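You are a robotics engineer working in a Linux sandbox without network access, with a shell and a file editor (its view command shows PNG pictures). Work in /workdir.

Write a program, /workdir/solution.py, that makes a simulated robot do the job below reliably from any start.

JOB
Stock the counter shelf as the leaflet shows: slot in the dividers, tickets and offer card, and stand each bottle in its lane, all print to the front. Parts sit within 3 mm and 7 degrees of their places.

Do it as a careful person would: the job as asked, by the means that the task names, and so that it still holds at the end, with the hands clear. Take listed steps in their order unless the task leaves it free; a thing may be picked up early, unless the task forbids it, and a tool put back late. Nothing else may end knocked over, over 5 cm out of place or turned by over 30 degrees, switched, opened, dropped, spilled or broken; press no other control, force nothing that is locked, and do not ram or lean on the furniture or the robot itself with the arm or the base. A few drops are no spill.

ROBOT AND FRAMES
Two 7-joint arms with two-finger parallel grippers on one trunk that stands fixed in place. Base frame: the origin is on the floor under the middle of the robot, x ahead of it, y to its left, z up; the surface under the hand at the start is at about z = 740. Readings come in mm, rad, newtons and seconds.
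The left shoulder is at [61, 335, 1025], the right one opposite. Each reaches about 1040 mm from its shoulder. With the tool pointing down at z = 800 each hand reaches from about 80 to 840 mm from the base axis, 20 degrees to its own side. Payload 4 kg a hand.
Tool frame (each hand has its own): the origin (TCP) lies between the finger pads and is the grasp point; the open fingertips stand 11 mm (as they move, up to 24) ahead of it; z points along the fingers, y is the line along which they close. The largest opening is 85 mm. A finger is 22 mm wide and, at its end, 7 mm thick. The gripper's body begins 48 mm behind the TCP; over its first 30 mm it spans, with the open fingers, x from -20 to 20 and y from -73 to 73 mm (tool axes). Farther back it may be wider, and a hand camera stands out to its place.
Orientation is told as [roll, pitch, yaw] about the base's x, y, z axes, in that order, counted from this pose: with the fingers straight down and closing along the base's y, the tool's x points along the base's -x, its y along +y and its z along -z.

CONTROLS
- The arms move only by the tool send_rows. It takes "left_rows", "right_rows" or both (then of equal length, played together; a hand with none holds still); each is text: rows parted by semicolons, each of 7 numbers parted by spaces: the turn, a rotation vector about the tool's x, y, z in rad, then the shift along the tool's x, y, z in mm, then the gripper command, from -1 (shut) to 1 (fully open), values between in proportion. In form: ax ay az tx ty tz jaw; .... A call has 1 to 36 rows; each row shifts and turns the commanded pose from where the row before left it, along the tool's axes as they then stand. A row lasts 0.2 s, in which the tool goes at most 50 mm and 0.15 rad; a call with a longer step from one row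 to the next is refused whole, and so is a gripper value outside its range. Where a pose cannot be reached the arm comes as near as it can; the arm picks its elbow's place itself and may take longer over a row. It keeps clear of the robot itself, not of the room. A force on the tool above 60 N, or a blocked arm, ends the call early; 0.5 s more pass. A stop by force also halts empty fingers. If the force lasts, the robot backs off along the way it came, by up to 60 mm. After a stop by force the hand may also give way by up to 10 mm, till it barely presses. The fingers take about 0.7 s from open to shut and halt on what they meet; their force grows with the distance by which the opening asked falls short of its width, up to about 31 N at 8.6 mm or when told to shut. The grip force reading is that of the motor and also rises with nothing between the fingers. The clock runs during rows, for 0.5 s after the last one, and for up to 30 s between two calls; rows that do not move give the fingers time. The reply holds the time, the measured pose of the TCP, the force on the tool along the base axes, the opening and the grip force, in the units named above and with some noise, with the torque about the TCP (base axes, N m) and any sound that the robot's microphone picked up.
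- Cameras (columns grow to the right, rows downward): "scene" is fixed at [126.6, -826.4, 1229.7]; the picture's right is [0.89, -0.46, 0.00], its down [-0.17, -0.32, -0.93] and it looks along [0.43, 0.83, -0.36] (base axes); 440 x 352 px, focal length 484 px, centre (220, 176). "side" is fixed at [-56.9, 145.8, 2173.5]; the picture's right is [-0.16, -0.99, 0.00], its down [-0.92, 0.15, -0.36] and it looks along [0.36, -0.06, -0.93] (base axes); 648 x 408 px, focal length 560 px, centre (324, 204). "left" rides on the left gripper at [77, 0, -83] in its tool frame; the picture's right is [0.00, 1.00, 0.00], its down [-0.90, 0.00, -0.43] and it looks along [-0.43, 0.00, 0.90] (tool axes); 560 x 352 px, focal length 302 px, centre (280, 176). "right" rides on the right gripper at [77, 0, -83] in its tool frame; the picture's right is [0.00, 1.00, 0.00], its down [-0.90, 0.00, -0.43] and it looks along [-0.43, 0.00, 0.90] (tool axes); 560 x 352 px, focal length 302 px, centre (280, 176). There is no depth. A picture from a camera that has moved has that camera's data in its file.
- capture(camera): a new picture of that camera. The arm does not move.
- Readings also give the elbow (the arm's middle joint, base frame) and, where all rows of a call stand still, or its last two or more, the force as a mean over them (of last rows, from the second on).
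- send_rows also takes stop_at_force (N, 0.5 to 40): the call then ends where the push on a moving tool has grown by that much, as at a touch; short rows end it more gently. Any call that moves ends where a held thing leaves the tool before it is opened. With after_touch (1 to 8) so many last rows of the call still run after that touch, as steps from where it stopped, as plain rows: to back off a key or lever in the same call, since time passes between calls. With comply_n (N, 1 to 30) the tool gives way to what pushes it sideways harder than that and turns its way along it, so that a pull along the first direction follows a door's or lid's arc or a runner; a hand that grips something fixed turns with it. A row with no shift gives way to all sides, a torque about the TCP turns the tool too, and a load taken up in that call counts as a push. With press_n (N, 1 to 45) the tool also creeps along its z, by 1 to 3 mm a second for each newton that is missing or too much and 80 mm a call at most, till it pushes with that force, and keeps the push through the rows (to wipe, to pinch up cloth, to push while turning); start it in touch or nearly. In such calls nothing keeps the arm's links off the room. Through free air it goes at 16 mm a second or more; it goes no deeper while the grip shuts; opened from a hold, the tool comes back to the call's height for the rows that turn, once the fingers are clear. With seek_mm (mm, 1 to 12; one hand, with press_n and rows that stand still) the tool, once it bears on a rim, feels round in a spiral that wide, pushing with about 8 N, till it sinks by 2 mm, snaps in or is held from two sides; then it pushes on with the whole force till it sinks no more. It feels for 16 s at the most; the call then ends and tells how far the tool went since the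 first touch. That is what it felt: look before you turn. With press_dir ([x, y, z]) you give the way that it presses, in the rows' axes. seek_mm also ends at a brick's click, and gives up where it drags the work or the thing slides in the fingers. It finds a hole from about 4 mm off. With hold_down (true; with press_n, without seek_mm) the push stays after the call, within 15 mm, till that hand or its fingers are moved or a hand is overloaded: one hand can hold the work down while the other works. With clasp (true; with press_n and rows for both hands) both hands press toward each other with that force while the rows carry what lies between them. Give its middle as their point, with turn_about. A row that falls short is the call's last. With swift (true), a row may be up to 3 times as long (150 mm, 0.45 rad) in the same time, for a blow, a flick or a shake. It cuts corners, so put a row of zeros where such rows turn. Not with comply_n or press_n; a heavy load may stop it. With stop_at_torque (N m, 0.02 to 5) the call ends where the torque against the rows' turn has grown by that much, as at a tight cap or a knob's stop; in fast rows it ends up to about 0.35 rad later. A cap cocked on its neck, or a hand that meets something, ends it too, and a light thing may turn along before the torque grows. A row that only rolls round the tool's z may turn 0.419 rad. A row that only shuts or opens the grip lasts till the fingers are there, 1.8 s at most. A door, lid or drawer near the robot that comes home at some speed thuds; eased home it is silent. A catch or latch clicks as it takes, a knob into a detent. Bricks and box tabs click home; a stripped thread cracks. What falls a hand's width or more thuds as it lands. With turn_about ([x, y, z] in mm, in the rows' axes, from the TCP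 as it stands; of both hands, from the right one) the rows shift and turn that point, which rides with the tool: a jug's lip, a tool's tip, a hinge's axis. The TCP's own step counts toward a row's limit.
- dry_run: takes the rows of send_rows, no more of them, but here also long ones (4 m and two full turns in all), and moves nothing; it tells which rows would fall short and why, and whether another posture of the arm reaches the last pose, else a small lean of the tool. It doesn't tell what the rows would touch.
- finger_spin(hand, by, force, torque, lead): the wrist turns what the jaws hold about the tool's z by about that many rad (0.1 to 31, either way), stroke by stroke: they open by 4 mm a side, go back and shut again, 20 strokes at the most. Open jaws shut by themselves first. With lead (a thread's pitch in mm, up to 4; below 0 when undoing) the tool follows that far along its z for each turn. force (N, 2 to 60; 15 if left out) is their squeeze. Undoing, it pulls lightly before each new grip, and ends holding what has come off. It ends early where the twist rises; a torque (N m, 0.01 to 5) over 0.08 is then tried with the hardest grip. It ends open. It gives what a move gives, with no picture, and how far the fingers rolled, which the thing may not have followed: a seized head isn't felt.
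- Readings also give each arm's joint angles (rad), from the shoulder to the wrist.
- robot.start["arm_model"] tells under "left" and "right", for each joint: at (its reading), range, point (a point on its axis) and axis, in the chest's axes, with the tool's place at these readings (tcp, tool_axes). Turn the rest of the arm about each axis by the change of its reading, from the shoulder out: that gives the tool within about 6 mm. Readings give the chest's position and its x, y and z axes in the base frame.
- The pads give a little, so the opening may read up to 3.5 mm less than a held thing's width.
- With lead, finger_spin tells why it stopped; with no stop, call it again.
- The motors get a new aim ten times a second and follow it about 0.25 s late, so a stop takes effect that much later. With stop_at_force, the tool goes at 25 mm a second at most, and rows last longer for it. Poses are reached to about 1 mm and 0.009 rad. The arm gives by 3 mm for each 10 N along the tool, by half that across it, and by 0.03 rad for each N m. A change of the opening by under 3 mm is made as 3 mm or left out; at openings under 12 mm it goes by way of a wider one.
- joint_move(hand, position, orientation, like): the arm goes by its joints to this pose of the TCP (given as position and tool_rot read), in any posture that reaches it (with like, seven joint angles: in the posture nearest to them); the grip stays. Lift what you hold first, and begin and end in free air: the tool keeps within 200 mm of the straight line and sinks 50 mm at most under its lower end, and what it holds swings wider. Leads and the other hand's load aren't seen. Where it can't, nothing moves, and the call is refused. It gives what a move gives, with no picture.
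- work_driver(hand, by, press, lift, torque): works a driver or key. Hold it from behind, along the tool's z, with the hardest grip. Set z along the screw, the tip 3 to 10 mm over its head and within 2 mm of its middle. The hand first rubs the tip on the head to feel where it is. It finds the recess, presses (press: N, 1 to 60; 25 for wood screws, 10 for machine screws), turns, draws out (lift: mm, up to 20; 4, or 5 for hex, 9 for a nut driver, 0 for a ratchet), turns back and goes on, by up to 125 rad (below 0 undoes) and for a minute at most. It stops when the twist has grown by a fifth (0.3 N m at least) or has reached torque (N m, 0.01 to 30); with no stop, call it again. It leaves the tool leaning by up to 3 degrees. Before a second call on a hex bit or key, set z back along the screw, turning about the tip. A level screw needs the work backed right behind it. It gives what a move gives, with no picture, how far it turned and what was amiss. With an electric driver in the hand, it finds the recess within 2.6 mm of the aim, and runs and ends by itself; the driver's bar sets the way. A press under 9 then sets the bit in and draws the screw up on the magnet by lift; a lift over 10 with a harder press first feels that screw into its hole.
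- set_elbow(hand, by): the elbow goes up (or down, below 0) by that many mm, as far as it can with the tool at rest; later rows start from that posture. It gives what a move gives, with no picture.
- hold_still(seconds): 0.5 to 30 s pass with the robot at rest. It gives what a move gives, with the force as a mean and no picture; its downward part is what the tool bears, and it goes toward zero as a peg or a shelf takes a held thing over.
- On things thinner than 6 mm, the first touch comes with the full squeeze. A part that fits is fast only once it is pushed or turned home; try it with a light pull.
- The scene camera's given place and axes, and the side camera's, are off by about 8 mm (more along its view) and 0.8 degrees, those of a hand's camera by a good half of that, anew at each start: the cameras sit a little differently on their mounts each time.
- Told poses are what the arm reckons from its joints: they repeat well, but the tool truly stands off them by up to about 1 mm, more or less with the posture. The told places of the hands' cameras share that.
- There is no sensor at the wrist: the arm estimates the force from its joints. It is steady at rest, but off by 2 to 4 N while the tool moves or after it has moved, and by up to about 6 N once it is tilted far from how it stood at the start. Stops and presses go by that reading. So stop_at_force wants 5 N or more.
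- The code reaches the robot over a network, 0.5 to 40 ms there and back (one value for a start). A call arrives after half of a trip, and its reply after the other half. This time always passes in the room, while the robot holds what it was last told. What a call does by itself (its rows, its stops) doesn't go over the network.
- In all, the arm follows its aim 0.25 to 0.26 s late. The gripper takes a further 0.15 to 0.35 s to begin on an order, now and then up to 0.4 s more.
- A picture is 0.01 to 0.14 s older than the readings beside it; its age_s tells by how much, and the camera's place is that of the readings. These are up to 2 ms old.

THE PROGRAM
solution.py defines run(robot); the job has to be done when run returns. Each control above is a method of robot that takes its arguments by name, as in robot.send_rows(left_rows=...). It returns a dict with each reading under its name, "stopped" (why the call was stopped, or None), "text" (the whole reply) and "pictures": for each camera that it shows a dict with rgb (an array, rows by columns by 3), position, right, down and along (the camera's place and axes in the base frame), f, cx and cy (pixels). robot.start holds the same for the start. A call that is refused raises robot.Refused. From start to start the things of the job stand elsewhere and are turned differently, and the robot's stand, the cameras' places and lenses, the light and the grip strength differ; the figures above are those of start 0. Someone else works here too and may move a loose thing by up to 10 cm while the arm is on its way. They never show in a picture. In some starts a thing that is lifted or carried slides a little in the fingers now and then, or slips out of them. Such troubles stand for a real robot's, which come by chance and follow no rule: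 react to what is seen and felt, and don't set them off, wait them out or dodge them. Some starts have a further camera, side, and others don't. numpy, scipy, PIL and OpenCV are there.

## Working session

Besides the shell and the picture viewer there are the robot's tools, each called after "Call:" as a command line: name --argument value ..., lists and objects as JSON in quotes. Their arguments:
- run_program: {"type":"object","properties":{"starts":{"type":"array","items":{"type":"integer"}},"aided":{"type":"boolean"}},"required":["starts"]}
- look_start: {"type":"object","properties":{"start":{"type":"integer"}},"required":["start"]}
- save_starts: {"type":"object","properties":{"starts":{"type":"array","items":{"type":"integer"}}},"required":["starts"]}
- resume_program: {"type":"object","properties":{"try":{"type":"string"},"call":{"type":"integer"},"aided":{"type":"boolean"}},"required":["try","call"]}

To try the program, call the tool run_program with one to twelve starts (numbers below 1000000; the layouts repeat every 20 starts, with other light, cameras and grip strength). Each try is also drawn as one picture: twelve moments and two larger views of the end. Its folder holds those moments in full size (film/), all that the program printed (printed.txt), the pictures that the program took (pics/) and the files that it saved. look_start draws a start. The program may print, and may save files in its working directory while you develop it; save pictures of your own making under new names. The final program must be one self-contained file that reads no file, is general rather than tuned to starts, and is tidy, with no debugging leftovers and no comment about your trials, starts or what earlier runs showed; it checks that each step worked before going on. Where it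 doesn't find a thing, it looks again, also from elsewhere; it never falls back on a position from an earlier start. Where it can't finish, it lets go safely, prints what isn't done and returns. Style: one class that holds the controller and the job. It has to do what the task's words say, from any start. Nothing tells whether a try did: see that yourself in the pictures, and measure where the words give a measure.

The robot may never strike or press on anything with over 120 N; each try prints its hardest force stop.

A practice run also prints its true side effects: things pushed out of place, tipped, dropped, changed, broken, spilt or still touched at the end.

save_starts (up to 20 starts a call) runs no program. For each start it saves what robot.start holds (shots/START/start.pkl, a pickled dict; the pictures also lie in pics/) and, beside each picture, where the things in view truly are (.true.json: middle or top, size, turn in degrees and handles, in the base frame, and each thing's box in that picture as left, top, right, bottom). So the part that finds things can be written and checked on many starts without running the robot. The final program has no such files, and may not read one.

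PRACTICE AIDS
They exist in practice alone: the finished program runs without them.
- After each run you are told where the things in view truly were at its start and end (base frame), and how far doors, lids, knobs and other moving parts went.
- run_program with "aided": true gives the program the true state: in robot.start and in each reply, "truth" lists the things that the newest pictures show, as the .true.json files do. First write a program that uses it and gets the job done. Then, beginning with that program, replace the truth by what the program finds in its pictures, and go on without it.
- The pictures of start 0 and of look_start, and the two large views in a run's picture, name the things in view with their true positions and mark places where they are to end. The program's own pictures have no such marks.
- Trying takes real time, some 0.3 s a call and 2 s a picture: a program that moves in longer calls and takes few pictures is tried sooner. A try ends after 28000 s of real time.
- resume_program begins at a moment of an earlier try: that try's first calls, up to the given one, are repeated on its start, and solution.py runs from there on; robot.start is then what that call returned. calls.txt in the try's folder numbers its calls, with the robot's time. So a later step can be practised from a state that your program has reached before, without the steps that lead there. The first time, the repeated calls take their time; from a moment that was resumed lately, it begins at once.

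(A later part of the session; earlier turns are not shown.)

```bash
cd /workdir && cat src/c_move.py src/z_dev.py
```

```text
    # ---------------------------------------------------------------- moving

    def read(self, reply):
        for hand in self.hands:
            turn = Rotation.from_euler("xyz", reply[hand.name + "_tool_rot"]).as_rotvec()
            hand.pose = frame(reply[hand.name + "_position"], turn) @ DOWN
            hand.opening = float(np.clip(reply[hand.name + "_grip_width"], 0, 85))
            hand.elbow = reply[hand.name + "_elbow"] - hand.shoulder

    @staticmethod
    def rows(hand, poses):
        steps = inv(np.concatenate([[hand.pose], poses[:-1]])) @ poses
        return [" ".join(f"{value:.5f}" for value in (*turn_of(step), *step[:3, 3], hand.jaw)) for step in steps]

    def play(self, hand, poses, **guard):
        """Moves the tool through the poses, one a row. Returns why it was stopped, if it was."""
        rows = self.rows(hand, np.array(poses))
        for k in range(0, len(rows), 36):
            reply = self.robot.send_rows(**{hand.name + "_rows": ";".join(rows[k:k + 36])}, **guard)
            self.read(reply)
            if hand.load and (hand.opening < hand.hold.least or "left the tool" in str(reply["stopped"])):
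                self.attach(hand.load, None)
                hand.load = None
                raise RuntimeError(f"the {hand.name} hand has lost its part")
            if reply["stopped"]:
                return reply["stopped"]
        return None

    def move(self, hand, poses):
        stopped = self.play(hand, [*poses, poses[-1]])
        if stopped:
            raise RuntimeError(f"the {hand.name} hand was stopped: {stopped}")
        distance, angle = apart(hand.pose, poses[-1])
        if distance > 6 or angle > .06:
            raise RuntimeError(f"the {hand.name} hand fell short by {distance:.0f} mm")

    def shift(self, hand, goal, step=20):
        self.move(hand, between(hand.pose, goal, step))

    def line_up(self, hand, goal):
        """A short straight move, corrected by the measured pose."""
        for _ in range(3):
            distance, angle = apart(hand.pose, goal)
            if distance < .4 and angle < .004:
                return
            self.shift(hand, goal)

    def set_jaws(self, hand, opening):
        if hand.jaw != opening / 42.5 - 1:
            hand.jaw = opening / 42.5 - 1
            self.play(hand, [hand.pose])

    def raise_elbow(self, hand):
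        """Brings an elbow that has swung aside back up, where the planning expects it."""
        line = unit(hand.pose[:3, 3] - WRIST * hand.pose[:3, 2] - hand.shoulder)
        out = hand.elbow - hand.elbow @ line * line
        sag = norm(out) * norm(line[:2]) - out[2]
        if sag > 45:
            with suppress(self.robot.Refused):
                self.read(self.robot.set_elbow(hand=hand.name, by=float(sag - 5)))

    def reachable(self, hand, poses):
        """Asks the robot whether the arm can follow the poses."""
        chosen = np.unique(np.linspace(0, len(poses) - 1, 30).round().astype(int))
        try:
            reply = self.robot.dry_run(**{hand.name + "_rows": ";".join(self.rows(hand, poses[chosen]))})
        except self.robot.Refused:
            return False
        return "would fall short" not in reply["text"]

    # ---------------------------------------------------------------- planning

    @staticmethod
    def strain(hand, poses):
        """How near the arm, elbow up, is to a limit at each pose (1 is at it), and the angle of its last joint."""
        tool = poses[:, :3, 2]
        wrist = poses[:, :3, 3] - WRIST * tool - hand.shoulder
        reach, line = norm(wrist, axis=1), unit(wrist)
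        hinge = unit(np.cross(UP, line))
        out = unit(np.cross(line, hinge) + .25 * hand.side * hinge)
        along = (reach ** 2 + UPPER_ARM ** 2 - FOREARM ** 2) / (2 * reach)
        fore = unit(wrist - along[:, None] * line - np.sqrt(np.maximum(UPPER_ARM ** 2 - along ** 2, 0))[:, None] * out)
        x, y, z = np.einsum("ni,nik->kn", fore, poses[:, :3, :3])
        bend, twist = np.arccos(np.clip(z, -1, 1)), np.arctan2(y, x)
        roll = np.arccos(np.clip((unit(np.cross(fore, tool)) * np.cross(out, line)).sum(1), -1, 1))
        return np.max([(reach - 560) / 172, (340 - reach) / 80, (abs(twist) - 1.6) / 1.4, (bend - 1.5) / .52, (.7 - bend) / .5,
                       (roll - 1.6) / 1.1, (180 - wrist[:, 0]) / 120, 0 * reach], axis=0), twist

    def relief(self, margin, floor, without=None):
        """A height map, in cells of 2 mm, of what stands on the table, grown by the margin."""
        heights = np.full((1000, 600), self.table + floor, np.float32)
        solids = [apply(self.where(thing), part.points) for thing in self.standing() if thing is not without for part in thing.solids]
        for points in sorted(solids, key=lambda points: points[:, 2].max()):
            cells = (points[:, :2] / 2 + (0, 500)).round().astype(np.int32)
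            cv2.fillConvexPoly(heights, cv2.convexHull(cells), max(points[:, 2].max(), self.table + floor))
        return cv2.dilate(heights, cv2.getStructuringElement(cv2.MORPH_ELLIPSE, (margin | 1, margin | 1))) + margin / 2

    def standing(self):
        return [thing for thing in self.found() if all(thing is not hand.load for hand in self.hands)]

    @staticmethod
    def clear(heights, poses, points):
        points = apply(poses, points)
        column, row = np.moveaxis(np.clip(points[..., :2] / 2 + (.5, 500.5), 0, (599, 999)).astype(int), -1, 0)
        return (points[..., 2] > heights[row, column]).all()

    def body(self, opening, load=None, held=None):
        """Points on the hand, and on the load that it holds at the pose held, in the tool's frame."""
        key = round(opening)
        if key not in self.skins:
            solids = hand_solids(key)
            self.skins[key] = np.concatenate([skin(solids[:2], 22), skin(solids[2:], 9)])
        return self.skins[key] if load is None else np.concatenate([self.skins[key], apply(held, vertices(load))])

    def bulk(self, hand):
        return self.body(hand.opening, hand.load, hand.load and hand.load.pose)

    def ceiling(self):
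        """A height that is over everything, wherever on the table it may stand."""
        return max([self.table + POST_TOP] + [self.where(card)[2, 3] + PINCH for card in self.standing() if card.kind == "card"]) + 12

    def aloft(self, poses, points):
        """The poses, raised till these points are at the ceiling or over it."""
        lack = self.ceiling() - apply(poses, points)[..., 2].min(-1)
        return frame(np.maximum(lack, 0)[..., None] * UP) @ poses

    def routes(self, hand, start, goal, points):
        """Yields ways up, across and down that suit the arm, short ones first; on some the tool turns, leaning or upright, at a stop between."""
        first, last = self.aloft(np.array([start, goal]), points)
        stops = self.rng.uniform((260, -520), (600, 520), (40, 2))
        stops = sorted(stops, key=lambda stop: norm(stop - first[:2, 3]) + norm(stop - last[:2, 3]))
        ways = [[first, *(frame((*stop, pose[2, 3]), yaw_of(pose) * UP) @ DOWN if upright else frame((*(stop - pose[:2, 3]), 0)) @ pose
                          for pose in (first, last)), last] for stop, upright in product(stops, (False, True))]
        limit = max(1, self.strain(hand, np.array([start, first]))[0].max() + .05)
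        for way, long_way in product([[first, last]] + ways, (False, True)):
            across = np.concatenate([between(*way[k:k + 2], 40, long_way and 2 * k + 2 == len(way)) for k in range(len(way) - 1)])
            poses = np.concatenate([between(start, first, 30), self.aloft(across, points), between(last, goal, 30)])
            strain, twist = self.strain(hand, poses)
            if strain.max() < limit and abs(np.diff(twist)).max() < 1:
                yield poses

    def travel(self, hand, goal):
        """Takes the hand, with what it holds, to the goal. The other hand makes room first."""
        if self.active not in (None, hand.name):
            self.park(*(other for other in self.hands if other is not hand))
        self.active = hand.name
        distance, angle = apart(hand.pose, goal)
        if distance < 10 and angle < .2:
            return self.shift(hand, goal)
        for poses in islice(self.routes(hand, hand.pose, goal, self.bulk(hand)), 6):
            if self.reachable(hand, poses):
                self.move(hand, poses)
                return self.raise_elbow(hand)
        raise RuntimeError(f"the {hand.name} hand finds no way")

    def park(self, hand):
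        self.active = None
        self.travel(hand, frame((330, 520 * hand.side, self.table + 320), 100 * DEG * hand.side * UP) @ DOWN)
        self.active = None

    def view_from(self, hand, point, distance, heading, lean=0.):
        """Takes a picture of the point from at least this far, with the tool turned and leaning forward much as asked."""
        leans = [(0, 0, 0)] + [(size * np.cos(a), size * np.sin(a), 0) for size in (.3, .6) for a in np.arange(8) * np.pi / 4]
        turns = frame(turn=np.outer(heading + np.arange(24) * 15 * DEG, UP))
        poses = (turns[:, None] @ frame(turn=leans) @ DOWN).reshape(-1, 4, 4)
        poses[:, :3, 3] = point - poses[:, :3, :3] @ (CAMERA + distance * SIGHT)
        steepness = -poses[:, 2, :3] @ SIGHT
        poses = poses @ frame(np.outer((poses - self.aloft(poses, self.bulk(hand)))[:, 2, 3] / steepness, SIGHT))
        wanted, strain = turns[0] @ frame(turn=(0, -lean, 0)) @ DOWN, self.strain(hand, poses)[0]
        costs = (2 * strain ** 3 + 9 * (strain > .85) + 3 * np.maximum(.72 - steepness, 0)
                 + 1.5 * (1 - poses[:, :3, 1] @ wanted[:3, 1]) + 1.5 * norm(poses[:, :3, 2] - wanted[:3, 2], axis=1))
        if hand.load is not None:
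            costs += 8 * np.maximum(.75 - (poses @ hand.load.pose)[:, 2, 2], 0)
        self.travel(hand, poses[costs.argmin()])
        return self.look(hand)

    def choices(self, part, source, goal, hold):
        """Yields grips, the easiest first, with which a hand can take the part at source and hold it at goal."""
        poses, costs = grips(hold)
        lifts = [raised(end, KINDS[part.kind].drop + (40 if lying(end) else self.ceiling() - end[2, 3])) for end in (source, goal)]
        stations = np.array([source, goal, *lifts])[:, None] @ poses
        ends = stations[:2]
        # The fingers close about level, and only a steep tool may reach in from behind, where the leaflet stands.
        fits = ((abs(ends[..., 2, 1]) < .13) & (ends[..., 2, 2] < .1) & ((ends[..., 2, 2] < -.8) | (ends[..., 0, 2] > -.2))).all(0)
        options = []
        for hand in self.hands:
            strain = self.strain(hand, stations.reshape(-1, 4, 4))[0].reshape(4, -1).max(0)
            change = .1 * (self.active not in (None, hand.name))
            options += [Record(hand=hand, hold=hold, pose=poses[k], cost=costs[k] + strain[k] ** 3 + change)
                        for k in np.flatnonzero(fits & (strain < .92))]
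        points = self.body(hold.gap)
        low, high = self.relief(2, 0, part), self.relief(8, 40, part)
        for grip in sorted(options, key=lambda grip: grip.cost):
            tools = np.array([source, goal]) @ grip.pose
            if self.clear(low, tools, points) and self.clear(high, tools, points[points[:, 2] < -40]):
                yield grip

    def plan(self, part, source, goal):
        """A grip with which the part can be carried from source to goal, or None."""
        for grip in islice(self.choices(part, source, goal, hold_for(part, source)), 8):
            points = self.body(grip.hold.gap, part, inv(grip.pose))
            if any(True for _ in self.routes(grip.hand, source @ grip.pose, goal @ grip.pose, points)):
                return grip
        return None


# ======== development only
import pickle, time, traceback, os
np.set_printoptions(precision=1,suppress=True,linewidth=200)
LOG=open('log.txt','w',buffering=1); T0=time.time(); ST=Record(t=0,truth=[],n=0,calls=0,reply=None,depth=0,last=None)
def log(*a): LOG.write('%4.0f c%d '%(ST.t,ST.calls)+' '.join(str(x) for x in a)+'\n')
def desc(p): return '%s y%.1f t%.1f'%(np.round(p[:3,3],1),np.degrees(np.arctan2(-p[0,1],p[1,1])),np.degrees(np.arccos(np.clip(p[2,2],-1,1))))
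MID={'shelf':87,'bottle':75-CAP,'divider':-18,'ticket':-10,'card':-29}
def terr(s,t):
    if t.kind not in MID or t.pose is None: return ''
    p=s.where(t); c=apply(p,np.array([[0,0,MID[t.kind]]]))[0]
    T=[x for x in ST.truth if t.kind in x['name'].split()[-1]]
    if not T: return ''
    x=min(T,key=lambda x:norm(c-x['centre']))
    if norm(c-x['centre'])>40: return 'T?'
    return 'Terr %s %.0f tt%s'%(c-x['centre'],(np.degrees(np.arctan2(-p[0,1],p[1,1]))-x['yaw']-90+180)%360-180,x['tilt'])
def overlay(e,v,things,z=2):
    im=cv2.resize(np.uint8(v.rgb.clip(0,255))[:,:,::-1],None,fx=z,fy=z,interpolation=cv2.INTER_CUBIC)
    for t in things:
        P,N,s,w=e.match(v,t,1)
        for u,ok in zip((e.pixels(v,P)+.5)*z-.5,(w>0)&(abs(s)<1)): cv2.circle(im,tuple(int(round(a)) for a in u),1,(0,255,0) if ok else (255,0,255),-1)
    return im
class Wrap:
    def __init__(s,r): s.r=r; s.start=r.start; s.Refused=r.Refused
    def __getattr__(s,name):
        def f(**k):
            r=getattr(s.r,name)(**k); ST.calls+=1
            if r.get('truth'): ST.truth=r['truth']
            if 't' in r: ST.t=r['t']; ST.reply=r
            if name=='dry_run':
                if 'short' in r['text']: log('DRY',r['text'][:260].replace('\n',' | '))
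            elif r.get('stopped'): log('  stopped:',r['stopped'][:75],[r[h+'_grip_width'] for h in SIDES],[r[h+'_position'] for h in SIDES if h+'_rows' in k])
            snd=[x for x in r['text'].split('\n') if 'sound' in x or 'heard' in x]
            if snd: log('  SOUND',snd)
            return r
        return f
class Dev(Stocker):
    def look(s,hand):
        v=super().look(hand); ST.n+=1; v.n=ST.n; ST.last=v
        q=ST.reply[hand.name+'_joint angles']; st,tw=s.strain(hand,hand.pose[None])
        log(' look#%d'%v.n,hand.name,desc(hand.pose@DOWN),'w',hand.opening,'q567',np.round(q[4:],1),'model %.1f s%.2f'%(tw[0],st[0]))
        os.makedirs('v',exist_ok=True)
        pickle.dump(dict(rgb=np.uint8((v.rgb/hand.gain).round().clip(0,255)),gain=hand.gain,pose=v.pose,mount=hand.mount.pose,f=v.f,centre=v.centre,hand=hand.name,tool=hand.pose,opening=hand.opening,truth=ST.truth,table=s.table,
            things=[(t.name,t.kind,t.colour,t.pose,t.base and t.base.name) for t in s.things]),open('v/%03d.pkl'%v.n,'wb'))
        return v
    def fit(s,views,things,free,scales=(3,2,1,1)):
        b=free[0][0].pose; r=super().fit(views,things,free,scales); t=free[0][0]; d=inv(b)@t.pose
        if len(free)>4: log('  calib',np.round(100*r[0]/(r[1]+1)),[(h.mount.pose[:3,3],turn_of(h.mount.pose)*1e3) for h in s.hands],desc(s.shelf.pose),terr(s,s.shelf),desc(s.rack.pose))
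        elif r[0].sum()>.35*r[1].sum() or len(scales)<5: log('  fit',t.name,'%d/%d b%.2f'%(r[0].sum(),r[1].sum(),r[2]),'d',d[:3,3],np.degrees(turn_of(d)),desc(s.where(t)) if len(views)>1 or t.base is None and norm(d[:3,3])>3 else '',terr(s,t))
        return r
    def search(s,t,*a):
        r=super().search(t,*a); log('  search',t.name,np.round(r[1][:3]*100),desc(r[0][0])) if r[1][0]>0 else 0; return r
    def pick(s,part,grip):
        hand=grip.hand; log('PICK',part.name,part.colour,hand.name,'%.2f'%part.proof,desc(s.where(part)),'grip',desc(grip.pose@DOWN)); super().pick(part,grip); log('  held w',hand.opening,terr(s,part))
    def let_go(s,hand,base=None):
        p=hand.load
        if p: log('  release',desc(inv(s.where(base))@s.where(p) if base else s.where(p)),'F',ST.reply[hand.name+'_ft_force'],terr(s,p))
        super().let_go(hand,base)
    def follow_bottle_in_hand(s,hand,view):
        super().follow_bottle_in_hand(hand,view); p=hand.load
        log('  LOAD',hand.name,'w',hand.opening,'in tool',desc(DOWN@p.pose),'world tilt %.0f'%np.degrees(np.arccos(s.where(p)[2,2])),terr(s,p))
    def lower(s,hand,goal,height):
        r=super().lower(hand,goal,height); log('  LOWER %.1f'%r,terr(s,hand.load)); return r
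    def inspect(s,step):
        r=super().inspect(step); part=step.part; d=inv(s.where(step))@s.where(part) if part.pose is not None else np.eye(4); log('INSPECT',part.name,r,d[:3,3],np.degrees(turn_of(d)),terr(s,part),'real %.0f cpu %.0f'%(time.time()-T0,time.process_time())) if norm(d[:3,3])<50 else 0; return r
    def advance(s,step,attempt):
        if step.kind in PLATES and not (step.part and step.part.placed) and s.next_move(step) is None or attempt>5: log('SKIP',step.kind,step.colour); step.part=step.part or s.things[-1]; step.hand=s.hands[0]; return True
        return super().advance(step,attempt)
    def read_label(s,b,v):
        r=super().read_label(b,v)
        if not r: log('  label flipped',b.name,'%.2f'%b.proof,terr(s,b))
        return r
def final(s):
    T={}
    for cam in ('scene','side'):
        with suppress(Exception): T.update({(x['name'],tuple(x['centre'])):x for x in s.robot.capture(camera=cam).get('truth') or []})
    sh=[x for x in T.values() if x['name']=='counter shelf']
    if not sh: return
    P=frame((*sh[0]['centre'][:2],740),yaw_of(s.shelf.pose)*UP); o=[]
    for st in Stocker.leaflet(s):
        c=apply(P@st.pose,np.array([[0,0,MID[st.kind]]]))[0]; x=min(T.values(),key=lambda x:norm(c-x['centre'])); d=P[:3,:3].T@(x['centre']-c)
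        a=(x['yaw']-sh[0]['yaw']+180)%360-180
        o.append(st.kind[0]+('?' if norm(d)>20 else '(%.1f,%.1f|%d)'%(*d[:2],a) if st.kind=='bottle' else '%.1f'%norm(d)))
    log('FINAL',*o)
_print=print
def print(*a): log('PRINT',*a); _print(*a)
def run(robot):
    try: s=Dev(Wrap(robot)); s.work(); final(s)
    except Exception: log(traceback.format_exc()); _print(traceback.format_exc()[-500:])
    log('END real %.0f'%(time.time()-T0))
```

```bash
cd /workdir && sed -n 1,230p src/d_job.py
```

```text
    # ---------------------------------------------------------------- knowing where things are

    def measure(self, thing, views, spread, scales=(3, 2, 1, 1), also=()):
        """Fits the thing, with what it carries, to the views.

        Returns how many more edge points are met than are needed, or 0 for a poor fit, which leaves its pose as it was.
        """
        before = thing.pose
        met, tried, backing = self.fit(views, [thing] + self.carried(thing), [(thing, spread), *also], scales)
        surplus = max(met.sum() - .38 * tried.sum() - 6, 0)
        surplus *= backing > (.15 if thing.kind in KINDS else .28 * .6 ** self.false_alarms)
        if not surplus:
            thing.pose = before
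        return surplus

    def best_fit(self, thing, views, candidates, also=()):
        """Measures the thing from each candidate, a pose with its spread, and keeps the best fit if there is a good one."""
        blocks = [thing] + [block for block, _ in also]
        best, before = 25, [block.pose for block in blocks]
        outcome = before
        for guess, spread in candidates:
            for block, pose in zip(blocks, before):
                block.pose = pose
            thing.pose = guess if thing.base is None else inv(self.where(thing.base)) @ guess
            surplus = self.measure(thing, views, spread + (1, 1, 1, 0, 0, 0), (4, 3, 2, 1, 1), also)
            if surplus > best:
                best, outcome = surplus, [block.pose for block in blocks]
        for block, pose in zip(blocks, outcome):
            block.pose = pose
        return outcome is not before

    def detect(self, thing, views, searches, also=()):
        """Looks for the thing by its colours, then by its edges. Each search is a stack of guessed poses and their spread."""
        hits = [(score, pose, spread) for guesses, spread in searches
                for pose, score in zip(*self.search(thing, views, guesses, spread)) if score > 0]
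        candidates = [hit[1:] for hit in sorted(hits, key=lambda hit: -hit[0])[:5]]
        if thing.kind not in KINDS:  # colours tell little about where the shelf or the rack stands along its length
            candidates += [(pose @ frame((0, by, 0)), spread) for pose, spread in candidates[:1] for by in (-48, -32, -16, 16, 32, 48)]
        return self.best_fit(thing, views, candidates, also)

    def scatter(self, posture, centre, size, turn=np.pi, count=50000):
        """A search for a thing that rests on the table in this posture."""
        places = np.c_[centre + self.rng.uniform(-1, 1, (count, 2)) * size, np.full(count, self.table)]
        return frame(places, np.outer(self.rng.uniform(-turn, turn, count), UP)) @ posture, resting(posture, 8, .12, 1.2)

    def pinpoint(self, part, views, centre):
        """Looks for a part that has fallen near this place and may lie in any way."""
        for view in views:
            self.explain(view)
        places = (*centre, self.table) + self.rng.uniform((-150, -150, 0), (150, 150, 90), (150000, 3))
        guesses = frame(places, Rotation.random(len(places), self.rng).as_rotvec()) @ inv(middle_of(part.kind))
        return self.detect(part, views, [(guesses, ANYHOW)]) and self.orient(part, views)

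    def orient(self, part, views):
        """Settles which way round the part is, as far as its print shows."""
        return self.best_fit(part, views, [(pose, ANYHOW) for pose in self.where(part) @ flips(part.kind)])

    def find_bottles(self, views, centre, size):
        """Looks for the missing bottles, standing or lying, and once more when their neighbours are known."""
        postures = frame((CAP + 4) * UP), frame(20.5 * UP, (0, np.pi / 2, 0))
        for _ in range(2):
            absent, progress = set(), False
            for bottle in self.things:
                if bottle.kind != "bottle" or bottle.pose is not None or bottle.colour in absent:
                    continue
                if self.detect(bottle, views, [self.scatter(posture, centre, size) for posture in postures]):
                    bottle.proof, progress = 0, True
                    self.read_label(bottle, views)
                else:
                    absent.add(bottle.colour)
            if not progress:
                return

    def read_label(self, bottle, views):
        """Adds up the proof that the label with the dark bands is where the model has it; else turns the model round."""
        for view, side in product(views, (-1, 1)):
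            eye = inv(self.seen_from(view, self.where(bottle)))[:3, 3] + (0, 0, CAP - 80)
            facing = side * eye[0] / norm(eye) - .27
            if facing > 0:
                band, middle = (self.colours_at(view, bottle, [(side * (depth - y * y / 150), y, z - CAP)
                                                               for y in range(-12, 13, 3) for z in heights]).sum(1)
                                for depth, heights in ((16.8, (84, 88, 92)), (16.3, (52, 58, 64, 70))))
                if min(len(band), len(middle)) > 16:
                    ratio = np.percentile(band, 30) / np.percentile(middle, 65)
                    bottle.proof += side * np.clip(ratio - .72, -.2, .2) * facing * 300 / norm(eye)
        if bottle.proof < 0:
            bottle.pose, bottle.proof = bottle.pose @ frame(turn=np.pi * UP), -bottle.proof
            return False
        return True

    def views_of(self, hand, point):
        """Two pictures of the place, from sides that vary from call to call."""
        heading = self.rng.uniform(10, 70)
        return [self.view_from(hand, (*point, self.table), 400, (heading + more) * DEG * hand.side) for more in (0, 100)]

    def recount(self, hand, point):
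        """Finds the loose bottles about this place anew."""
        views = self.views_of(hand, point)
        for bottle in self.found():
            if (bottle.kind == "bottle" and bottle.base is None and norm(bottle.pose[:2, 3] - point) < 330
                    and not self.measure(bottle, views, resting(bottle.pose, 3, .1))):
                bottle.pose = None
        self.find_bottles(views, point, 300)

    def level(self, stand):
        stand.pose = frame((*stand.pose[:2, 3], self.table), yaw_of(stand.pose) * UP)

    def follow(self, stand, hand, view):
        """Measures the shelf or the rack. Returns whether it was in the view; if not, it is found from elsewhere."""
        self.level(stand)
        last, posture = stand.pose[:2, 3], frame(turn=turn_of(stand.pose))
        if self.measure(stand, [view], resting(posture, 3, .02, .1)) and norm(stand.pose[:2, 3] - last) < 4:
            return True
        for attempt in range(3):
            if self.detect(stand, self.views_of(hand, last), [self.scatter(posture, last, 120 + 60 * attempt, .6)]):
                self.false_alarms = self.false_alarms + 1 if norm(stand.pose[:2, 3] - last) < 2 else 0
                return False
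        raise RuntimeError(f"the {stand.name} is nowhere to be seen")

    def follow_part(self, part, hand, view):
        """Measures a resting bottle, or what a flat part stands in. Returns whether it was in the view, much as expected."""
        if part.base is not None and not self.follow(part.base, hand, view):
            return False
        if part.kind in PLATES:
            return True
        if self.measure(part, [view], resting(part.pose, 3, .1, .03 if part.base else .7)):
            return self.read_label(part, [view])
        self.attach(part, None)
        self.recount(hand, part.pose[:2, 3])
        return False

    def stands_in(self, hand, part, seat):
        """Whether the flat part is seen to stand in the seat, from one side or another. If not, it counts as lost."""
        part.base, part.pose = seat.base, seat.pose
        for turn in (0, np.pi, .6):
            view = self.face(hand, part, turn)
            if self.follow(seat.base, hand, view) and self.measure(part, [view], np.array([.1, 1.5, .05, .001, .01, .001])):
                return True
        part.base = part.pose = None
        return False

    def follow_bottle_in_hand(self, hand, view):
        """Measures how the bottle sits in the fingers, in which it mostly just slides down."""
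        if not self.measure(hand.load, [view], np.array([.1, .1, 4, .0004, .0004, .05])):
            self.measure(hand.load, [view], np.array([2, 2, 4, .01, .01, .05]), (5, 4, 3, 2, 1, 1))

    def face(self, hand, part, turn=0., lean=.3):
        """A picture of a standing part from before or behind it, whichever suits the arm, or else turned by more."""
        pose = self.where(part)
        heading = ((yaw_of(pose) * hand.side + np.pi / 4) % np.pi - np.pi / 4 + turn) * hand.side
        return self.view_from(hand, pose[:3, 3] + PINCH * UP, 190, heading, lean)

    def survey(self, attempt):
        """Finds the shelf and the rack, calibrates the hand cameras on them, and finds the parts."""
        self.shelf.pose, self.rack.pose, views = None, None, []
        for hand in self.hands:
            hand.gain, hand.mount.pose, own = np.float32(1), np.eye(4), []
            for x, y, distance, heading, lean in ((480, 320, 440, 45, 0), (500, 300, 420, 150, 0), (470, 60, 400, 170, 0),
                                                  (470, 20, 400, 95, .3), (470, 0, 400, 15, 0)):
                x, y = (x, y) + self.rng.uniform(-40, 40, 2) * min(attempt, 2)
                own.append(self.view_from(hand, (x, y * hand.side, self.table), distance, heading * DEG * hand.side, lean))
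            self.balance(hand, own)
            views += own
        free = [(hand.mount, np.array([4, 4, 6, .009, .009, .009])) for hand in self.hands]
        for stand in (self.shelf, self.rack):
            if not self.detect(stand, views[2:5] + views[7::2], [self.scatter(np.eye(4), (520, 0), 300, count=80000)], free):
                raise RuntimeError(f"the {stand.name} is not to be seen")
            self.level(stand)
        free += [(stand, resting(stand.pose, 8, .1)) for stand in (self.shelf, self.rack)]
        free += [(view, np.array([.7, .7, .7, .001, .001, .001])) for view in views]
        met, tried, _ = self.fit(views, self.found(), free, (4, 3, 2, 1, 1))
        if (met < .4 * tried - 30).any():
            raise RuntimeError("the pictures of the shelf and the rack do not agree")
        self.table = self.shelf.pose[2, 3]
        self.read_rack(views)
        for hand, own in zip(self.hands, (views[:3], views[5:8])):
            self.find_bottles(own, (520, 340 * hand.side), (300, 280))
        for bottle in self.found():
            if bottle.kind == "bottle":
                self.read_label(bottle, views[3:5] + views[8:])
        for hand in self.hands[::-1] * 3:
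            if len(self.found()) < len(self.things):
                self.recount(hand, self.beside(hand))
        return True

    def beside(self, hand):
        """A place on this hand's side of the shelf, varying from call to call."""
        return self.shelf.pose[:2, 3] + self.rng.uniform((-100, 240), (20, 400)) * (1, hand.side)

    def balance(self, hand, views):
        """Sets the camera's colour gains so that the table top, the commonest light colour on it, looks as in TOP."""
        points = np.array(list(product(range(350, 720, 8), range(-500, 500, 8), [self.table])))
        colours = []
        for view in views:
            pixels = self.pixels(view, apply(self.seen_from(view, np.eye(4)), points))
            colours.append(view.rgb[tuple(pixels[(abs(pixels - view.centre) < view.centre - 1).all(1)].astype(int).T[::-1])])
        colours = np.concatenate(colours)
        top = np.median(colours[colours.sum(1) > np.median(colours.sum(1))], axis=0)
        for _ in range(4):
            top = np.median(colours[likeness(colours, top / .8) > .6], axis=0)
        hand.gain = np.float32(TOP / top)
        for view in views:
            view.rgb *= hand.gain

    def read_rack(self, views):
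        """Tells the tickets apart by the colour of their borders."""
        tickets = [thing for thing in self.things if thing.kind == "ticket"]
        rim = [(x, y, z) for y in range(-24, 25, 3) for x, z in ((0, PINCH), (-1.2, PINCH - 1.5), (1.2, PINCH - 3), (1.2, PINCH - 8))]
        colours = [np.concatenate([self.colours_at(view, ticket, rim) for view in views]) for ticket in tickets]
        scores = [[likeness(seen, np.array(PRODUCTS[name][0]) * .85).mean() for name in LANES] for seen in colours]
        for k, lane in zip(*linear_sum_assignment(np.log(np.array(scores) + .01), maximize=True)):
            tickets[k].colour, tickets[k].solids = LANES[lane], plate_solids("ticket", PRODUCTS[LANES[lane]][0])

    # ---------------------------------------------------------------- handling parts

    def pick(self, part, grip):
        """Lines up over the part until it is seen to stay put, and grips it."""
        hand = grip.hand
        hand.hold = grip.hold
        self.set_jaws(hand, hand.hold.gap)
        for _ in range(4):
            target = self.where(part) @ grip.pose
            self.travel(hand, raised(target, 56))
            if not self.follow_part(part, hand, self.look(hand)):
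                raise RuntimeError(f"the {part.name} is not as it was")
            if apart(target, self.where(part) @ grip.pose)[0] < 4:
                break
        target = self.where(part) @ grip.pose
        self.line_up(hand, raised(target, 28))
        if self.play(hand, between(hand.pose, target, 8), stop_at_force=9):
```

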